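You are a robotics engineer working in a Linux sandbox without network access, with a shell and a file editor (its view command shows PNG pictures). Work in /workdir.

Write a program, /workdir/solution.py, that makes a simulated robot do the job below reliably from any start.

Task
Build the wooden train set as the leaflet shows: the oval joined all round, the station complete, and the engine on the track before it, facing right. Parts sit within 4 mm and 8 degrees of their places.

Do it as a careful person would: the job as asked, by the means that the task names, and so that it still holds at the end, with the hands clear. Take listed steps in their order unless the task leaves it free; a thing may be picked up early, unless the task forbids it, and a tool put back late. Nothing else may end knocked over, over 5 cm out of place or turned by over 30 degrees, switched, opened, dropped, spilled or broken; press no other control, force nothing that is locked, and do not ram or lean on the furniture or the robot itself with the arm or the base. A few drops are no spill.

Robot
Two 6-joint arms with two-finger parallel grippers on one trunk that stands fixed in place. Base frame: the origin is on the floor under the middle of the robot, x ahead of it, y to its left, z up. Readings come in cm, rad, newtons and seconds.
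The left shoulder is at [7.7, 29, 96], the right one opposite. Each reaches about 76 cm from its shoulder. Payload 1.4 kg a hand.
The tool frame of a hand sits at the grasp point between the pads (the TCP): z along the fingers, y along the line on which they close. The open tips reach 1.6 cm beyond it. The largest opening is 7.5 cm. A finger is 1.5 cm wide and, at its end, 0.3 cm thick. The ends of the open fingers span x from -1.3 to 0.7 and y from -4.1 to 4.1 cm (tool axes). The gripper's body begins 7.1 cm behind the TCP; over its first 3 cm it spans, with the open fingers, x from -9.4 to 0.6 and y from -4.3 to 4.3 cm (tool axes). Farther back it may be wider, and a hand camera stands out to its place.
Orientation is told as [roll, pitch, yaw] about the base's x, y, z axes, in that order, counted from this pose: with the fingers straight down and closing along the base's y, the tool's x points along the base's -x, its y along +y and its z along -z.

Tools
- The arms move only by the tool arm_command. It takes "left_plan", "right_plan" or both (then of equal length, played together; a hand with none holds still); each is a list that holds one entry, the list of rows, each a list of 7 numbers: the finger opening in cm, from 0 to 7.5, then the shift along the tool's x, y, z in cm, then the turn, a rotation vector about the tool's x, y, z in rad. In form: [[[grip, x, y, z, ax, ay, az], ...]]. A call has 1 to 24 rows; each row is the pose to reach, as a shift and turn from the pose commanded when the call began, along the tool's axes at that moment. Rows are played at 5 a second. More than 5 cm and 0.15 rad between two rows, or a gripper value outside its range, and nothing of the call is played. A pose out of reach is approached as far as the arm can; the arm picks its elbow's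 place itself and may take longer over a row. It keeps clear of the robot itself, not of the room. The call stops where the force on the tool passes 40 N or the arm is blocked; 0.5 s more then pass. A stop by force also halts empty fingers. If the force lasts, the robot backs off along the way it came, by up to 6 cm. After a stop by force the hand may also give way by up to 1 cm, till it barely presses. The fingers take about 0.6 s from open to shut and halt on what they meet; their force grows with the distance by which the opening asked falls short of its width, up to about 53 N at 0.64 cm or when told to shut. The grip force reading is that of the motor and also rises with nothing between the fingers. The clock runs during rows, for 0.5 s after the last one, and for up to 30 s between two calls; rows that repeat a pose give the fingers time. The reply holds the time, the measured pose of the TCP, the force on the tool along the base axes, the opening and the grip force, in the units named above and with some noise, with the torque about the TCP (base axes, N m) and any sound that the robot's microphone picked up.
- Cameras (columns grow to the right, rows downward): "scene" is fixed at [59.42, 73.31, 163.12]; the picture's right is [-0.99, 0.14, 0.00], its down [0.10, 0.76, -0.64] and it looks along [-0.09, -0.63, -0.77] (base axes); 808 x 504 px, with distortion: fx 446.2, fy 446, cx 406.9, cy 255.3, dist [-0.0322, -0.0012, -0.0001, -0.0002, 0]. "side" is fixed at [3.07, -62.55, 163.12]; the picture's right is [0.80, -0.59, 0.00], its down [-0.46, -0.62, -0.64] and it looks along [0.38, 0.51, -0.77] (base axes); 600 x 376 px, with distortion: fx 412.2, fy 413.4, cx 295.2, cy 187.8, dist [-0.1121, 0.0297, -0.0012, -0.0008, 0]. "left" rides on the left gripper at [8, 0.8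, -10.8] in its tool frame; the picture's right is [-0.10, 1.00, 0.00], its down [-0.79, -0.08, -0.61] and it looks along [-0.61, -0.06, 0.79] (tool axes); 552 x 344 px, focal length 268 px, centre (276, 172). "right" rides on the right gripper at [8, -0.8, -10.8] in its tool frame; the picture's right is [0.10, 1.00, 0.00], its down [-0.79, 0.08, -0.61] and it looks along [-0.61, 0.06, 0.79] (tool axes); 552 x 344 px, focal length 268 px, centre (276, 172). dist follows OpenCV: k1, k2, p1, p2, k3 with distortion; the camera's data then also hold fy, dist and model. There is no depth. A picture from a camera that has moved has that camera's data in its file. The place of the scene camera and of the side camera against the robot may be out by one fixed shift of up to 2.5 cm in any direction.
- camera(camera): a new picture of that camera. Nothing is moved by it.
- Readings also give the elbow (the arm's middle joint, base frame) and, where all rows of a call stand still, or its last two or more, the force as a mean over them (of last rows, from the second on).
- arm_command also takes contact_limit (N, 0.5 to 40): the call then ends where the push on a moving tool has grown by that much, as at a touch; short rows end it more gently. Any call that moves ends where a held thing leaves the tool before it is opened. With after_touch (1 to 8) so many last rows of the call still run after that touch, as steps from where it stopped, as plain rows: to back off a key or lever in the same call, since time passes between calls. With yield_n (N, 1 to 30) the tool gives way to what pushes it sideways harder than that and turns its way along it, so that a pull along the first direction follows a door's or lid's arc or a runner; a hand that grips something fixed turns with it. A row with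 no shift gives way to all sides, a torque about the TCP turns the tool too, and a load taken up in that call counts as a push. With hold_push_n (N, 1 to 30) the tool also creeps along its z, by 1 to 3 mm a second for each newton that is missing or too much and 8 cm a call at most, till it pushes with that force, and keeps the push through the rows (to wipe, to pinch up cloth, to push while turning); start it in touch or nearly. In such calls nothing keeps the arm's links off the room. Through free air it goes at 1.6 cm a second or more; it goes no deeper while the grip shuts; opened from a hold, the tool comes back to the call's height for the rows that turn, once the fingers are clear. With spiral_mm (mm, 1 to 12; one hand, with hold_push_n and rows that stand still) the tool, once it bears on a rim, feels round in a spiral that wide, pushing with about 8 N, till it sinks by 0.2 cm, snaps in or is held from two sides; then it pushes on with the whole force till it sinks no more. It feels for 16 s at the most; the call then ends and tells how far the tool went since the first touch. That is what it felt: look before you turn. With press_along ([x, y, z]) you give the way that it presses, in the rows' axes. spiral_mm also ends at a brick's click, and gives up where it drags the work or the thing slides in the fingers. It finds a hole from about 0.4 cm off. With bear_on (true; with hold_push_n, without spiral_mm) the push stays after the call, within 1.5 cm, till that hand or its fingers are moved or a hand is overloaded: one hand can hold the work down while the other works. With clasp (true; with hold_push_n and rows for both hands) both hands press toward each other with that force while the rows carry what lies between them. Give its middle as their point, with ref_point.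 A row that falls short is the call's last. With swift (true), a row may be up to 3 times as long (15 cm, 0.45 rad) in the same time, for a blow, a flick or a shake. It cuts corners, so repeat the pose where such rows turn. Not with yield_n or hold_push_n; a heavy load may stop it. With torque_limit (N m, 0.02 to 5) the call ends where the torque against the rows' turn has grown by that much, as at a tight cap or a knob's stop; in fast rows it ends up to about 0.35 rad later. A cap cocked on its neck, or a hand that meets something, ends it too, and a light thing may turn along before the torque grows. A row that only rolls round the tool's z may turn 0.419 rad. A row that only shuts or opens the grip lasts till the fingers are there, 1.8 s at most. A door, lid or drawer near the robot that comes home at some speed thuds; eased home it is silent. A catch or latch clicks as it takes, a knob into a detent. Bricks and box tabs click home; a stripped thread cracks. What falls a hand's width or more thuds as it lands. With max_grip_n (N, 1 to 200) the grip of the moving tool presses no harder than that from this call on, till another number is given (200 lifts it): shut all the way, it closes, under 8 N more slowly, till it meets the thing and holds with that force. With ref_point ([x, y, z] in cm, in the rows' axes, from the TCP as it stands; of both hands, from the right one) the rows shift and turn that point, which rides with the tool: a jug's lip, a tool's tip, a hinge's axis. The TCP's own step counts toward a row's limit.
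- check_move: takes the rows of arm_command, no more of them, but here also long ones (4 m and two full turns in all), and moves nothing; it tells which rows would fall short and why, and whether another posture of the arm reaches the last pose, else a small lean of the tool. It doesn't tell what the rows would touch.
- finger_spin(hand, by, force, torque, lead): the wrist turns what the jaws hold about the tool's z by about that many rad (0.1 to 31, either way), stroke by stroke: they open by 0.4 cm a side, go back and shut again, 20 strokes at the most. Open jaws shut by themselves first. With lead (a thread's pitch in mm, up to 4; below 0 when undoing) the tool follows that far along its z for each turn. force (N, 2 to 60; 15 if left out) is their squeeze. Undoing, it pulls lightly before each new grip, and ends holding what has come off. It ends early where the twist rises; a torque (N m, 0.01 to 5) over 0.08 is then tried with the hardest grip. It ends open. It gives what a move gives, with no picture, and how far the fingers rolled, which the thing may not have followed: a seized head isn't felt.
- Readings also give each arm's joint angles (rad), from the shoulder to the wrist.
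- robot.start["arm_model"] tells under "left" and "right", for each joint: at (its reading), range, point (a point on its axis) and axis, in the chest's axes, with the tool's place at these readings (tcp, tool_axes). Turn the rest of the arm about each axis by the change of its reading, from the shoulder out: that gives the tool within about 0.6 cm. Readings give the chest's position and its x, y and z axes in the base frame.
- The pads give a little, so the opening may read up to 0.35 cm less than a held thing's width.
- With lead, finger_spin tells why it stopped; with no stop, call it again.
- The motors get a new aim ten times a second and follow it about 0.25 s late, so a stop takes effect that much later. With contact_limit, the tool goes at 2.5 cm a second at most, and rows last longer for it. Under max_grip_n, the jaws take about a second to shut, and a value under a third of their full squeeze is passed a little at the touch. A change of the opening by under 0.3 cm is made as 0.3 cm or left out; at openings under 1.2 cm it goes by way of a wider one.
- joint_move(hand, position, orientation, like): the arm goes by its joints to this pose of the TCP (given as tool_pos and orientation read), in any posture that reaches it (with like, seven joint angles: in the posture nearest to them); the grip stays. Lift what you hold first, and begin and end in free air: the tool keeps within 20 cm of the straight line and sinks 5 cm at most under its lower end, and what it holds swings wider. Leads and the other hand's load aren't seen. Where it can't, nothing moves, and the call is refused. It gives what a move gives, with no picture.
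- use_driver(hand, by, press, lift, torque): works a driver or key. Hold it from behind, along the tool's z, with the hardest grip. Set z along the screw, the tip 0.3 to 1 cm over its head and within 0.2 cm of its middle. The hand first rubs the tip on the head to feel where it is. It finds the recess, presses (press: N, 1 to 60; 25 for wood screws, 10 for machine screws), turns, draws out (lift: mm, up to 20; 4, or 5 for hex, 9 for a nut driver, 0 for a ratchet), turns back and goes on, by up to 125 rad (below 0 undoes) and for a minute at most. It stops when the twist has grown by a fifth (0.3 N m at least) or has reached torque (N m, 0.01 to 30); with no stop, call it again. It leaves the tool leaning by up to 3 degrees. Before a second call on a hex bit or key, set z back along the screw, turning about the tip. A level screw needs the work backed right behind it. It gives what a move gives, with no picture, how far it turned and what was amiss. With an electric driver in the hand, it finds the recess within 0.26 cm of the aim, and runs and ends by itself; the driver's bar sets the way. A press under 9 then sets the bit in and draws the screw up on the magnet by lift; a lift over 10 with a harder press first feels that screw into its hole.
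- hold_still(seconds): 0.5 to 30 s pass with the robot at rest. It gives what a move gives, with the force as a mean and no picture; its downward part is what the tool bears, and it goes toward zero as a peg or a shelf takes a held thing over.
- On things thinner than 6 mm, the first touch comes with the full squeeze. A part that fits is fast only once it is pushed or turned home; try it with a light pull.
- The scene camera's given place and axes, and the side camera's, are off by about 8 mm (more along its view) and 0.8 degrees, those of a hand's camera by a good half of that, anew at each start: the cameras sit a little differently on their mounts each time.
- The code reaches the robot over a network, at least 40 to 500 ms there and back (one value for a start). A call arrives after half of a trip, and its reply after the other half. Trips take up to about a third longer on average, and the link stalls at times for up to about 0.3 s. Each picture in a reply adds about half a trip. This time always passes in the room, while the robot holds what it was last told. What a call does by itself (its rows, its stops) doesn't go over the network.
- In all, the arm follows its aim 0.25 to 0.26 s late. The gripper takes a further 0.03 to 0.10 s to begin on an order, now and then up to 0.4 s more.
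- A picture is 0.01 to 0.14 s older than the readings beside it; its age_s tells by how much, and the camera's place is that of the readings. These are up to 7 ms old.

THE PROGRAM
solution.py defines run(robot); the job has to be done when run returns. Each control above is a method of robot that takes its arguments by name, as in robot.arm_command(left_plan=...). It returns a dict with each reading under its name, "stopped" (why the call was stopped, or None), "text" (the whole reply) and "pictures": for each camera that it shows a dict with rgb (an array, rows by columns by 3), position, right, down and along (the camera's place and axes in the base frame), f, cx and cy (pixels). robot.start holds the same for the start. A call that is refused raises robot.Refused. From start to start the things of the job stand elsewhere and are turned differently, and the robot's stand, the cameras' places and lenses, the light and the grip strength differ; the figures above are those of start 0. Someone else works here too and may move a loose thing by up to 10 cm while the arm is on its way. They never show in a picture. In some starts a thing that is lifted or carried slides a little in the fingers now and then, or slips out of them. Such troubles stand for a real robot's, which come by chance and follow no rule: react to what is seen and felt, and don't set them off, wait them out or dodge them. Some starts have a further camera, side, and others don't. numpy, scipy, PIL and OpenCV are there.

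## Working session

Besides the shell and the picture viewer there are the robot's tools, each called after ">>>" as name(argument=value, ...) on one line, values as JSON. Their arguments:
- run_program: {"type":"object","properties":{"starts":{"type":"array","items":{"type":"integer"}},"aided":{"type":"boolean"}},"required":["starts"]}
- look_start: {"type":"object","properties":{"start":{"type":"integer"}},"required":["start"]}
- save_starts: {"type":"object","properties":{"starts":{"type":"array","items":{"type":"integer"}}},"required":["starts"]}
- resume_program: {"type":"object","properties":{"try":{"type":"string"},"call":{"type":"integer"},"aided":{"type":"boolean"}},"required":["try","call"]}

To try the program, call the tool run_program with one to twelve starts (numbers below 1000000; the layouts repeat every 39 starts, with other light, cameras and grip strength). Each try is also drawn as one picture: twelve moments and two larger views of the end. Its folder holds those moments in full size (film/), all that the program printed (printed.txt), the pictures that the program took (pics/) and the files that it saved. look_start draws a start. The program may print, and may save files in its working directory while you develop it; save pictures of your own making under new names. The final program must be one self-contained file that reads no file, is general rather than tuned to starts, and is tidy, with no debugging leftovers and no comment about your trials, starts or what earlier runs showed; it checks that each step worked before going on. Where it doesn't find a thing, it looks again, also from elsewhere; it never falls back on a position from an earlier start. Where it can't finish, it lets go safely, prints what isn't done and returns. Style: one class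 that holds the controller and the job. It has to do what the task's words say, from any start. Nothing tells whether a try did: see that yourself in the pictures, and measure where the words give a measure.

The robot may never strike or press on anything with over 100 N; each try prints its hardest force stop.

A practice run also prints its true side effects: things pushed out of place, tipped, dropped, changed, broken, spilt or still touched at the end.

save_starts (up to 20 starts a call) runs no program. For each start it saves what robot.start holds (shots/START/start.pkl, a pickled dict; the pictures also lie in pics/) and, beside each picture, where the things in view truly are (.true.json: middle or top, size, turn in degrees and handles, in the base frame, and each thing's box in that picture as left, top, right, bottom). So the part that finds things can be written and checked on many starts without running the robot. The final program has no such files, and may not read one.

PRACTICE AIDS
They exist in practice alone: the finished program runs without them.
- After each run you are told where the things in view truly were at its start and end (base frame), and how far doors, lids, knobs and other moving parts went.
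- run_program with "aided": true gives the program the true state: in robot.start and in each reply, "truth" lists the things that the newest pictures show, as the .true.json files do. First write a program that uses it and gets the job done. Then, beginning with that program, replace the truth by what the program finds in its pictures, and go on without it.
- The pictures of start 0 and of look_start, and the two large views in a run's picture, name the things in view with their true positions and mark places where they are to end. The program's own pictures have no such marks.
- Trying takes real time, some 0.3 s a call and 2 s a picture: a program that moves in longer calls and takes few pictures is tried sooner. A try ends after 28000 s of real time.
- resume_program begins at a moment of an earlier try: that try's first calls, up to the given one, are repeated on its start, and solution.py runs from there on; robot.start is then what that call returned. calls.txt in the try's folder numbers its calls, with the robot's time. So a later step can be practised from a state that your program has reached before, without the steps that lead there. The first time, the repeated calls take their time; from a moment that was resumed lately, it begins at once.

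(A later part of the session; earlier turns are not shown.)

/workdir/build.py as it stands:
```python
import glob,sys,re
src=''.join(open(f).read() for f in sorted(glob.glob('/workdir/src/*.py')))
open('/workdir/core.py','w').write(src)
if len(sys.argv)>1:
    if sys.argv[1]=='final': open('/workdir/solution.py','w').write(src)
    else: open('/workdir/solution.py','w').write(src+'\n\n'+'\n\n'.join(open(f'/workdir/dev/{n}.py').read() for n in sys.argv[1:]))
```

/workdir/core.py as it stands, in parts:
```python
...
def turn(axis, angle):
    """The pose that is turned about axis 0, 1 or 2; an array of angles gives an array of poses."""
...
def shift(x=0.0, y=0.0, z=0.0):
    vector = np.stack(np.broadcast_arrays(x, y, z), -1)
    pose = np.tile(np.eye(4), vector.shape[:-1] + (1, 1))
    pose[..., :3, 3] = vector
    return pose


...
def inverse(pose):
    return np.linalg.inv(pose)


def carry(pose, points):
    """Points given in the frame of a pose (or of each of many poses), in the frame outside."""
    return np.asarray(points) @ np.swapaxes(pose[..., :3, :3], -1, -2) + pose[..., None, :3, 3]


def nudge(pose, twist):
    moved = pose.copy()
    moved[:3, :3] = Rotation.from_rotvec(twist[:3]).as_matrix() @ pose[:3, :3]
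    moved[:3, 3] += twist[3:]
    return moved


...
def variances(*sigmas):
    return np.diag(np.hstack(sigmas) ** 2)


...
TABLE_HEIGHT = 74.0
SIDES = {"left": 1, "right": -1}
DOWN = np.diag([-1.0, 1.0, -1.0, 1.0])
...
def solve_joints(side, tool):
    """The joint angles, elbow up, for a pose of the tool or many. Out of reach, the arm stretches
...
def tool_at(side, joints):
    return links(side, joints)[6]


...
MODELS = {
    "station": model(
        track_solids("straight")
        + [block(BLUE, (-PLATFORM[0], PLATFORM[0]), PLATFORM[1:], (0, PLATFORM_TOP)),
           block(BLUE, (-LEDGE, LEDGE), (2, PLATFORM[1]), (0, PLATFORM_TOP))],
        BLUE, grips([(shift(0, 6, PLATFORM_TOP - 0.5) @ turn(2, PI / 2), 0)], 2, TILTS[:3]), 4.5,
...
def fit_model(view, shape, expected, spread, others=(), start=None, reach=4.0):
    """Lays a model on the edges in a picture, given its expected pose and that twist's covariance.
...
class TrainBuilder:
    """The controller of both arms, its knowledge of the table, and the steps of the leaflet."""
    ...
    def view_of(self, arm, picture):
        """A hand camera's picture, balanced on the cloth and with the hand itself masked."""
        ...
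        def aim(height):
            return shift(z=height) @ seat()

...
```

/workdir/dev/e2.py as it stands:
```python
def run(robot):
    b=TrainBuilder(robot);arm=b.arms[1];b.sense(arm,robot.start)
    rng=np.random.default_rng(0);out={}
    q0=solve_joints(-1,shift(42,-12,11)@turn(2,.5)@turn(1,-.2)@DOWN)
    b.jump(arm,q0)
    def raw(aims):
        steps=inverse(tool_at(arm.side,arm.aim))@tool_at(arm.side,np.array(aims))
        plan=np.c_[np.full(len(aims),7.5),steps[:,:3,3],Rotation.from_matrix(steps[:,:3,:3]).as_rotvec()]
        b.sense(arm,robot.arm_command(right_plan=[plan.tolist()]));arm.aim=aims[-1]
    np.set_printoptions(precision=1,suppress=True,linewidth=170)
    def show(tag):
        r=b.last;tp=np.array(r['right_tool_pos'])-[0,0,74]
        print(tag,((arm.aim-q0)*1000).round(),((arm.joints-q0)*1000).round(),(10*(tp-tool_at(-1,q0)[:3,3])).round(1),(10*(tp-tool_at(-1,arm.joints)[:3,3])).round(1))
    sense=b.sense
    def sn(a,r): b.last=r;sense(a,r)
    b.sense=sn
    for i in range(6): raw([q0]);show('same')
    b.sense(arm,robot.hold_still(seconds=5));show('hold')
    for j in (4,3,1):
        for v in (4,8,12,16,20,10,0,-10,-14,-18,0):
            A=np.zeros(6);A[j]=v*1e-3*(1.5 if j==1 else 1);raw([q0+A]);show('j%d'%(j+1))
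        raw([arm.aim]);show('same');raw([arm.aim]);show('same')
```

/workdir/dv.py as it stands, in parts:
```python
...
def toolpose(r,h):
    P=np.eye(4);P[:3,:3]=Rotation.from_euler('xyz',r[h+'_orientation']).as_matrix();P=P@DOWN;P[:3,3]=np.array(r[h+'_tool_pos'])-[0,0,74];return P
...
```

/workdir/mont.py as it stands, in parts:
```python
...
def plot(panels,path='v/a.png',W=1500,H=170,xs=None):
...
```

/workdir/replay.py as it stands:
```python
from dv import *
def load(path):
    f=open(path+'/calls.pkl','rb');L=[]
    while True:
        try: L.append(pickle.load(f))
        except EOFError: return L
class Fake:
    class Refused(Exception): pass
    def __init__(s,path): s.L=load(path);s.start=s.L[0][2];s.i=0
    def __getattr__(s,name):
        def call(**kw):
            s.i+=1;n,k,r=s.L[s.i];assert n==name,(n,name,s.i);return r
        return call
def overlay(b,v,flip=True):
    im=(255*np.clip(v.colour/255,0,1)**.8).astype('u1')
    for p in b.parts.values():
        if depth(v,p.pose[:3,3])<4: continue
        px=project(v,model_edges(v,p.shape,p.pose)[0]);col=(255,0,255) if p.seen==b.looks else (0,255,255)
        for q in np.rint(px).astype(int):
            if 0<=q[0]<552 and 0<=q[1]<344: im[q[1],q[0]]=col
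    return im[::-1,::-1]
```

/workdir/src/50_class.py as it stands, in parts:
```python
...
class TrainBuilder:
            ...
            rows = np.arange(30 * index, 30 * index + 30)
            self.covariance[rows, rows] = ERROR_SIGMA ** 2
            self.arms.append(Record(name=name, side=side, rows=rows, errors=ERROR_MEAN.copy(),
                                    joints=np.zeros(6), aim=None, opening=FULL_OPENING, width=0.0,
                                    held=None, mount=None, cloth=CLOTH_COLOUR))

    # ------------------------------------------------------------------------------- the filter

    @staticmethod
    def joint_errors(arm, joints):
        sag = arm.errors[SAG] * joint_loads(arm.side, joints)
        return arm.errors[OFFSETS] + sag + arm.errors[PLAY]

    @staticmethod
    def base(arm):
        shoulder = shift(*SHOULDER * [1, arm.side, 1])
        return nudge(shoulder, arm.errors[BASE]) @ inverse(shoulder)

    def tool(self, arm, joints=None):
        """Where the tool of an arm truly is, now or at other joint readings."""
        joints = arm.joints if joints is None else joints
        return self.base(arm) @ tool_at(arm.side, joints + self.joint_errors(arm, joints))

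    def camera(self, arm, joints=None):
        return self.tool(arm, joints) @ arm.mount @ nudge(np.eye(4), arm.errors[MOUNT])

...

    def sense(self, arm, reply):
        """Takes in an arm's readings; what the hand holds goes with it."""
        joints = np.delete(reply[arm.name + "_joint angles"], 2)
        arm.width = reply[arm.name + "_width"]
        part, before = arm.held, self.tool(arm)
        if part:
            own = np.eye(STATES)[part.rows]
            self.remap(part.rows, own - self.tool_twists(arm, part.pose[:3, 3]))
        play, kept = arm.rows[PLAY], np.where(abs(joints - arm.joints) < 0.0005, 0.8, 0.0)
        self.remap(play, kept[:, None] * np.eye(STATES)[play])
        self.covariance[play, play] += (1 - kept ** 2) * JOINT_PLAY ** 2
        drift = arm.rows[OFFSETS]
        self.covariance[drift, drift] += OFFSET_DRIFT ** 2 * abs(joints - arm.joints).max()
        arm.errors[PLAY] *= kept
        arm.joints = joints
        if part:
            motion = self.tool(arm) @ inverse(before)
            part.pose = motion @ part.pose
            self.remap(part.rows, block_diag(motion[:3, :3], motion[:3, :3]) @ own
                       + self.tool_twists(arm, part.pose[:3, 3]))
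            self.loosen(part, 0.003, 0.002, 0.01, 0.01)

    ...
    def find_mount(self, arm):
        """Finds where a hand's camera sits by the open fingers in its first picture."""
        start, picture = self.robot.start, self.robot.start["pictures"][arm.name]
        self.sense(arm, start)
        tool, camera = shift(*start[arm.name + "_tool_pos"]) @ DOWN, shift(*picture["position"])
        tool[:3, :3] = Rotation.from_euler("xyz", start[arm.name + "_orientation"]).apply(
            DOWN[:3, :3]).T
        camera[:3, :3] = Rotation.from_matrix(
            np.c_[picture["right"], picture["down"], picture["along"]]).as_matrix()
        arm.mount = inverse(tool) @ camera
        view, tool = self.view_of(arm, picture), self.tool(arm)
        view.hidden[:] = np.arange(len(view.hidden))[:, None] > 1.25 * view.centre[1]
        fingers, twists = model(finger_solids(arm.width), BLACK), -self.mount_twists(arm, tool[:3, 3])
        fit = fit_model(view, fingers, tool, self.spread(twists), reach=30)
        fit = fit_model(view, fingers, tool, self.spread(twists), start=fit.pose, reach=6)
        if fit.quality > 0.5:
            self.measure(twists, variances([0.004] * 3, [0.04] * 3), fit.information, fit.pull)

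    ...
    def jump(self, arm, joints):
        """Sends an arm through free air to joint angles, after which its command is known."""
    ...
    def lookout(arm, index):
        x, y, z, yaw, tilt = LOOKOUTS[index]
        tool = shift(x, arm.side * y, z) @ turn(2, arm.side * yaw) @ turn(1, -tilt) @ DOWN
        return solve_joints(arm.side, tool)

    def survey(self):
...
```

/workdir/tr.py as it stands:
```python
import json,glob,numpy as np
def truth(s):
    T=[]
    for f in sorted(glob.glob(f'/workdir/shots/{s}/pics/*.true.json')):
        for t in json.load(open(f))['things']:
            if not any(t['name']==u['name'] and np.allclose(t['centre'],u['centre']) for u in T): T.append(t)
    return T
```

```bash
cd /workdir && python3 - <<'EOF'
p='src/50_class.py';s=open(p).read()
s=s.replace('''        joints = np.delete(reply[arm.name + "_joint angles"], 2)
''','''        joints = solve_joints(arm.side, self.reading(arm, reply))
''')
s=s.replace('''    def sense(self, arm, reply):''','''    @staticmethod
    def reading(arm, reply):
        """The pose of a tool as read. It is finer than the readings of the joints."""
        pose = shift(*np.subtract(reply[arm.name + "_tool_pos"], [0, 0, TABLE_HEIGHT]))
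        pose[:3, :3] = Rotation.from_euler("xyz", reply[arm.name + "_orientation"]).as_matrix()
        return pose @ DOWN

    def sense(self, arm, reply):''')
s=s.replace('''        tool, camera = shift(*start[arm.name + "_tool_pos"]) @ DOWN, shift(*picture["position"])
        tool[:3, :3] = Rotation.from_euler("xyz", start[arm.name + "_orientation"]).apply(
            DOWN[:3, :3]).T
''','''        camera = shift(*np.subtract(picture["position"], [0, 0, TABLE_HEIGHT]))
''').replace("arm.mount = inverse(tool) @ camera","arm.mount = inverse(self.reading(arm, start)) @ camera")
open(p,'w').write(s)
s=open('dev/e2.py').read()
i=s.index("    np.set_printoptions(")
s=s[:i]+'''    L=[]
    for P in (shift(42,-12,9)@turn(2,.5)@turn(1,-.2)@DOWN,shift(30,-8,9)@turn(2,1.5)@DOWN,shift(52,-8,9)@turn(2,.6)@turn(1,-.55)@DOWN):
        q0=solve_joints(-1,P);b.jump(arm,q0)
        for i in range(70):
            q=arm.joints.copy();a0=arm.aim.copy();n=(1,3)[i%2]
            t=solve_joints(-1,nudge(P,np.r_[rng.normal(0,.004,3),rng.normal(0,.15,2),rng.normal(0,.3)]))
            raw(list(np.linspace(a0,t,n+1)[1:]));L.append(np.r_[a0,q,t,arm.joints,n])
    pickle.dump(np.array(L),open("out.pkl","wb"))
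'''
open('dev/e2.py','w').write(s)
EOF
python3 build.py rec e2; cat > t14.py <<'EOF'
from replay import *
for path in ['runs/010_start0','runs/009_start3']:
  E=[]
  for n,k,r in load(path):
    if 'time_s' in r and 'left_tool_pos' in r:
        for h,sd in SIDES.items():
            q=np.delete(r[h+'_joint angles'],2);E.append(np.r_[solve_joints(sd,toolpose(r,h))-q,q[2]])
  E=np.array(E);print((E[:,:6]*1000).mean(0),(E[:,:6]*1000).std(0),abs(E[:,:6]*1000).max(0),E[:,6].min())
EOF
python3 t14.py
```

```text
[-0.203  0.251 -0.157 -0.434 -0.067 -0.013] [0.842 0.918 1.395 1.188 0.819 0.866] [2.351 4.925 8.17  6.367 2.238 2.406] 0.473
[-0.124  0.245 -0.274  0.33  -0.02  -0.11 ] [0.736 0.995 1.296 0.842 0.726 0.762] [1.822 2.7   2.791 1.853 2.01  1.626] 1.604
```

>>> resume_program(try="013_start1", call=1)

```text
start 1: the program ran to its end; ended at 225 s after 214 calls; force stops 0; side effects: none; picture: runs/015_start1/film.png
truly, at the start (base frame, cm): toy station middle [43.5, 7.3, 74.9], turned -91.0 degrees; curved track middle [57.8, -14.4, 74.6], turned -3.0 degrees; curved track middle [50.7, -25.3, 74.6], turned 91.0 degrees; curved track middle [42.3, -17.7, 74.6], turned -98.0 degrees; curved track middle [31.4, -21.1, 74.6], turned -98.0 degrees; straight track middle [37.5, -38.1, 74.6], turned 144.0 degrees; curved track middle [60.7, 35.1, 74.6], turned 12.0 degrees; curved track middle [52.0, 24.7, 74.6], turned 40.0 degrees; curved track middle [42.3, 37.4, 74.6], turned 92.0 degrees; curved track middle [34.5, 38.6, 74.6], turned -101.0 degrees; toy engine middle [39.7, 50.6, 76.6], turned -111.0 degrees; roof post middle [55.2, 2.7, 77.0], turned 38.0 degrees; roof post middle [44.6, -26.2, 77.0], turned -5.0 degrees; toy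 signal middle [71.1, -22.7, 77.5], turned -124.0 degrees; toy tree middle [50.1, 34.4, 77.3], turned -11.0 degrees; toy tree middle [67.1, -32.0, 77.3], turned 50.0 degrees
truly, at the end (base frame, cm): toy station middle [43.5, 7.3, 74.9], turned -91.0 degrees; curved track middle [57.8, -14.4, 74.6], turned -3.0 degrees; curved track middle [50.7, -25.3, 74.6], turned 91.0 degrees; curved track middle [42.3, -17.7, 74.6], turned -98.0 degrees; curved track middle [31.4, -21.1, 74.6], turned -98.0 degrees; straight track middle [37.5, -38.1, 74.6], turned 144.0 degrees; curved track middle [60.7, 35.1, 74.6], turned 12.0 degrees; curved track middle [52.0, 24.7, 74.6], turned 40.0 degrees; curved track middle [42.3, 37.4, 74.6], turned 92.0 degrees; curved track middle [34.5, 38.6, 74.6], turned -101.0 degrees; toy engine middle [39.7, 50.6, 76.6], turned -111.0 degrees; roof post middle [55.2, 2.7, 77.0], turned 38.0 degrees; roof post middle [44.6, -26.2, 77.0], turned -5.0 degrees; toy signal middle [71.1, -22.7, 77.5], turned -124.0 degrees; toy tree middle [50.1, 34.4, 77.3], turned -11.0 degrees; toy tree middle [67.1, -32.0, 77.3], turned 50.0 degrees
```

```bash
cd /workdir && cat > an6.py <<'EOF'
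from replay import *
import zlib
def state(path):
    b=TrainBuilder(None);b.__dict__.update(pickle.loads(zlib.decompress(open(path,'rb').read())))
    for p in b.parts.values(): p.shape=MODELS[p.kind]
    return b
if __name__=='__main__':
  L=load('runs/010_start0')
  for st,idx in (('S0059',(45,47,49,51,53)),('S0106',(81,83,85,87,94,96,98,100)),('S0140',(126,128,130,132,134))):
    b=state(f'runs/010_start0/{st}.pkl');arm=b.arms[1];S=next(p for p in b.parts.values() if p.kind=='station')
    for var in (0,1):
        out=[]
        for i in idx:
            r=L[i-1][2];arm.width=r['right_width']
            arm.joints=np.delete(r['right_joint angles'],2) if var==0 else solve_joints(-1,toolpose(r,'right'))
            v=b.view_of(arm,L[i][2]['pictures']['right'])
            near=sorted([p for p in b.parts.values() if p.kind=='curve'],key=lambda p:np.linalg.norm(p.pose[:3,3]-b.tool(arm)[:3,3]))
            p=S if st=='S0059' else near[1]
            oth=[(near[0].shape.solids,shift(z=1.5)@near[0].pose)]
            f=None
            for reach in (8,4): f=fit_model(v,p.shape,p.pose,variances([.005]*3,[.3]*3),oth,f and f.pose,reach)
            pt=carry(inverse(p.pose),[b.tool(arm)[:3,3]*[1,1,0]])
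            out.append(np.r_[(carry(f.pose,pt)-carry(p.pose,pt))[0]*10,f.quality])
        out=np.array(out);print(st,var,out.std(0),out[:,3].mean());
        if var: print(out[:,:3].T)
  A=pickle.load(open('runs/015_start1/out.pkl','rb'))*1000
  a0,q,t,q1=A[:,:6],A[:,6:12],A[:,12:18],A[:,18:24]
  plot([[(q1-q)[:,j]] for j in range(5)],xs=[(t-q)[:,j] for j in range(5)],H=200,W=700)
  for j in range(6):
    u,d=(t-q)[:,j],(q1-q)[:,j]
    best=min((np.std(u-d-D*np.tanh(u/D*k)),D,k) for D in np.arange(.5,12,.5) for k in (.3,.5,.7,1,1.4))
    print(j+1,best,np.mean(u-d),np.std(u-d),[np.mean((u-d)[i*70:i*70+70]).round(1) for i in range(3)],u.min(),u.max())
EOF
python3 an6.py
```

```text
S0059 0 [0.616 0.048 0.502 0.044] 0.7803530722454457
S0059 1 [0.151 0.235 0.29  0.044] 0.7814459684203091
[[ 0.754  1.038  0.778  0.606  0.94 ]
 [-0.184 -0.301  0.047  0.37  -0.147]
 [-0.006 -0.022  0.455  0.608  0.633]]
S0106 0 [0.519 0.481 0.27  0.018] 0.9678833731913762
S0106 1 [0.45  0.407 0.359 0.02 ] 0.9640649059701103
[[ 1.287  1.112  0.572  0.564  0.323  0.274 -0.176  0.219]
 [-0.555 -0.089  0.099  0.876  0.055  0.031  0.147 -0.454]
 [-0.097 -0.016  0.353  0.695 -0.503  0.006 -0.073 -0.394]]
S0140 0 [0.57  0.206 0.406 0.05 ] 0.9337038157396351
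S0140 1 [0.755 0.188 0.3   0.022] 0.9443444649934964
[[-0.774  1.298  1.228  0.411  0.819]
 [ 0.58   0.555  0.967  0.396  0.655]
 [-0.093  0.222  0.808  0.291  0.111]]
1 (np.float64(1.798282141922684), np.float64(11.5), 0.3) 0.010154052516553033 2.4000140463240967 [np.float64(0.7), np.float64(-0.4), np.float64(-0.3)] -17.94848922092592 10.819874934523
2 (np.float64(2.2746167777802784), np.float64(7.5), 1) -0.39216212806937306 5.631445720556296 [np.float64(-1.4), np.float64(0.9), np.float64(-0.7)] -33.45402696392944 21.811198728711872
3 (np.float64(4.226468896553675), np.float64(5.5), 0.5) -0.9668910928496199 5.808175130804906 [np.float64(-0.1), np.float64(-1.1), np.float64(-1.7)] -37.5587462398189 43.36515297237406
4 (np.float64(4.043514575525815), np.float64(4.5), 0.5) 0.3162055370330279 5.29059000270063 [np.float64(0.1), np.float64(-0.2), np.float64(1.1)] -44.132207149736814 54.4245365781544
5 (np.float64(2.0987663664365237), np.float64(3.0), 0.7) 0.09633816921547718 2.9401193327656716 [np.float64(0.2), np.float64(0.4), np.float64(-0.3)] -18.017277861273215 16.222099461004746
6 (np.float64(1.9630995348549147), np.float64(5.5), 0.7) -0.28925667548188755 3.6350899761095916 [np.float64(0.8), np.float64(-1.4), np.float64(-0.3)] -20.168752344585187 19.550350041965203
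```

View /workdir/v/a.png

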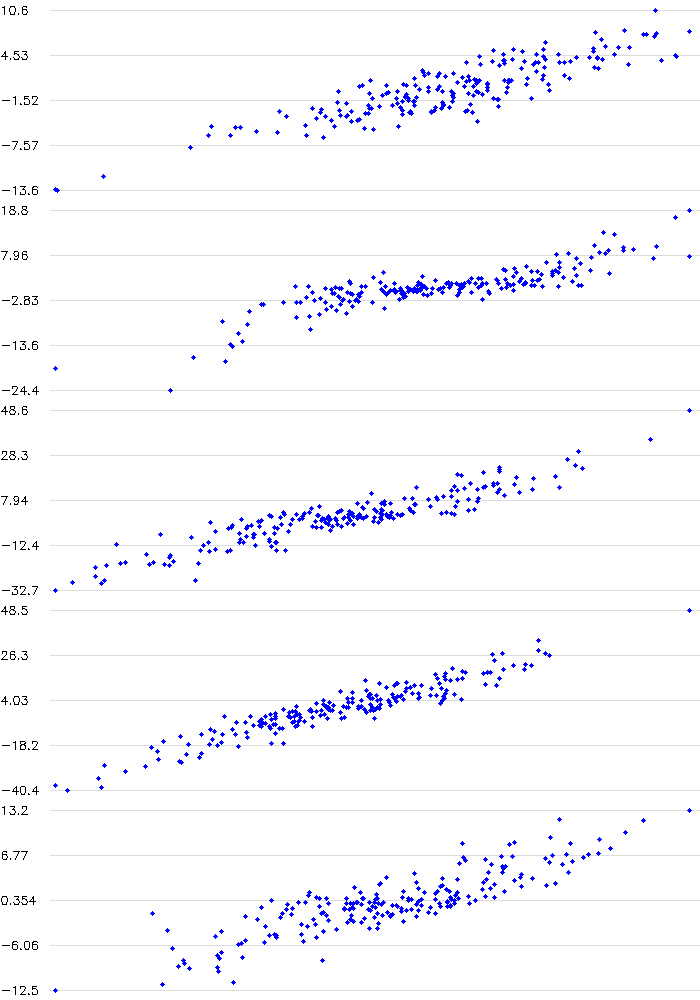

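```bash
cd /workdir && cat > an7.py <<'EOF'
from dv import *
from scipy.optimize import least_squares
A=pickle.load(open('runs/015_start1/out.pkl','rb'))
a0,q,t,q1,n=A[:,:6],A[:,6:12],A[:,12:18],A[:,18:24],A[:,24]
d=q1-q;u=t-q
def cart(qa,qb): return (tool_at(-1,qa)[:,:3,3]-tool_at(-1,qb)[:,:3,3])*10
def rep(tag,pred):
    e=cart(pred,q1);print(tag,[e[i*70:i*70+70].std(0).round(2) for i in range(3)],'n1',e[n==1].std(0),'n3',e[n==3].std(0))
rep('none',t)
def model(p): return q+u-p[:6]*1e-3*np.tanh(u/(p[:6]*1e-3)*p[6:])
def res(p): return np.r_[cart(model(p),q1).ravel(),(model(p)-q1).ravel()*100]
p=least_squares(res,np.r_[3,7.5,4,4,3,4,[.7]*6],bounds=(.1,np.r_[[12]*6,[1.]*6])).x;print(p);rep('tanh',model(p))
# full linear coupling
X=np.c_[u,np.tanh(u/.007),t-a0];W=np.linalg.lstsq(X,d,rcond=None)[0];rep('lin',q+X@W);print(W[:6].round(2))
EOF
python3 an7.py
```

```text
none [array([1.05, 0.91, 1.9 ]), array([0.86, 0.96, 1.67]), array([1.28, 0.95, 2.47])] n1 [1.146 0.968 2.254] n3 [1.03  0.926 1.876]
[5.091 8.187 4.938 4.766 2.523 5.205 0.377 0.887 0.638 0.348 1.    0.759]
tanh [array([0.74, 0.68, 0.84]), array([0.57, 0.71, 0.67]), array([0.94, 0.71, 1.  ])] n1 [0.761 0.685 0.862] n3 [0.797 0.72  0.86 ]
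lin [array([0.74, 0.67, 0.82]), array([0.52, 0.64, 0.61]), array([0.83, 0.74, 0.98])] n1 [0.689 0.669 0.833] n3 [0.731 0.699 0.821]
[[ 0.64  0.58 -1.02  0.35 -0.09 -0.11]
 [-0.04  0.92 -0.02  0.01  0.02  0.01]
 [ 0.01  0.11  0.74  0.07  0.04  0.03]
 [-0.02  0.13 -0.2   1.    0.01 -0.03]
 [-0.13 -0.2   0.15 -0.09  0.95 -0.05]
 [ 0.   -0.2   0.11  0.03 -0.03  0.95]]
```

```bash
cd /workdir && python3 - <<'EOF'
p='src/50_class.py';s=open(p).read()
s=s.replace('''        joints = solve_joints(arm.side, self.reading(arm, reply))
''','''        joints = np.delete(reply[arm.name + "_joint angles"], 2)
''')
i=s.index('    @staticmethod\n    def reading');j=s.index('    def sense(')
s=s[:i]+s[j:]
s=s.replace('''        camera = shift(*np.subtract(picture["position"], [0, 0, TABLE_HEIGHT]))
''','''        tool, camera = shift(*start[arm.name + "_tool_pos"]), shift(*picture["position"])
        tool[:3, :3] = Rotation.from_euler("xyz", start[arm.name + "_orientation"]).as_matrix()
''').replace("arm.mount = inverse(self.reading(arm, start)) @ camera","arm.mount = inverse(tool @ DOWN) @ camera")
open(p,'w').write(s)
EOF
python3 build.py; cat > an8.py <<'EOF'
from replay import *
for s in range(12):
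    b=TrainBuilder(Fake(f'runs/009_start{s}'));R={'left':[],'right':[]}
    def gl(arm):
        b.robot.camera();R[arm.name].append(np.r_[arm.aim-arm.joints,np.sign(arm.joints-arm.prev)]);arm.prev=arm.joints
    b.glimpse=gl;b.find_mount=lambda arm:b.sense(arm,b.robot.start)
    for a in b.arms: a.prev=b.lookout(a,0)
    b.survey()
    for h in R:
        A=np.array(R[h]);up=np.array([A[A[:,6+j]>0,j].mean() for j in range(6)])*1000;dn=np.array([A[A[:,6+j]<0,j].mean() for j in range(6)])*1000
        print(s,h[0],'bias',((up+dn)/2).round(1),'band',((up-dn)/2).round(1))
EOF
python3 an8.py
```

```text
0 l bias [ 1.  -0.9  0.3 -1.1 -0.3  1.3] band [5.5 5.7 4.7 4.  3.3 3.5]
0 r bias [ 0.8  1.2 -1.4 -0.8  0.9  1.4] band [3.3 4.1 3.7 4.6 2.4 2.1]
1 l bias [ 0.3 -2.8  0.5  0.7  1.8  0. ] band [0.5 5.1 2.2 3.8 2.1 4.8]
1 r bias [-0.  -2.8  3.  -0.6  0.5 -1.4] band [3.8 6.1 1.1 3.5 1.5 6.4]
2 l bias [ 1.  -0.1 -0.5 -1.1  0.4  1.3] band [2.2 4.  6.2 1.6 2.3 6.5]
2 r bias [ 2.5  1.  -1.7  0.2 -1.   1. ] band [4.3 0.9 1.7 2.  1.3 3.8]
3 l bias [ 0.8  0.1 -1.5  1.2  0.3 -0.6] band [-1.7  2.7  0.2  3.3  2.   6.6]
3 r bias [-1.4 -2.  -1.5  3.5  0.7 -2.5] band [1.8 4.9 2.6 5.  2.6 3.3]
4 l bias [-0.  -1.8 -1.   0.   1.   0.8] band [ 1.2  2.6  1.4 -0.2  1.6  5.5]
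4 r bias [ 0.8 -0.5  1.  -1.3  0.5  0.6] band [4.  4.9 5.7 2.5 3.5 3.9]
5 l bias [-0.9 -1.  -0.9  0.  -0.2 -0.2] band [3.7 4.4 3.9 2.8 1.3 3.5]
5 r bias [ 2.6 -0.6  1.  -1.3  1.2  2. ] band [ 1.5  5.   4.7  3.5 -0.2  4.3]
6 l bias [ 3.  -0.6  1.  -0.6  2.3  2. ] band [2.2 4.  4.7 5.5 1.2 7.3]
6 r bias [ 1.6 -1.8  3.  -2.1  0.2  3.1] band [4.2 5.1 5.7 4.3 0.8 2.9]
7 l bias [ 0.5  0.1 -0.5  0.  -0.2 -2.2] band [4.  3.7 2.6 1.1 1.5 5.5]
7 r bias [ 0.6  1.4 -1.4 -0.1  0.3 -0.5] band [1.8 3.5 3.1 4.3 2.  2.8]
8 l bias [-1.  -0.9 -0.5  0.7 -1.8 -0.5] band [4.2 4.2 5.6 4.8 1.7 3.8]
8 r bias [ 0.8  2.7 -2.  -0.1  1.   1.8] band [3.  4.6 2.4 2.  2.  5. ]
9 l bias [-0.5 -0.6 -0.5  0.5 -2.  -1.5] band [5.3 7.5 6.2 5.3 3.3 4.3]
9 r bias [ 1.1 -5.1  1.5  1.7  0.   0.8] band [3.  5.5 4.6 1.1 2.6 4. ]
10 l bias [-0.9  0.2 -1.7  0.5 -0.  -1.2] band [2.3 6.1 6.1 4.3 4.9 7.5]
10 r bias [-1.2  0.7 -0.7 -0.1 -1.4  0.1] band [3.7 6.1 3.1 2.6 0.9 3.4]
11 l bias [-1.2  0.1 -0.   0.  -2.1 -3.6] band [1.3 6.2 6.7 2.8 2.1 4.1]
11 r bias [-0.5 -2.8 -0.7  1.7  1.2 -1. ] band [ 4.7  2.6 -0.3  4.8  1.8  2.8]
```

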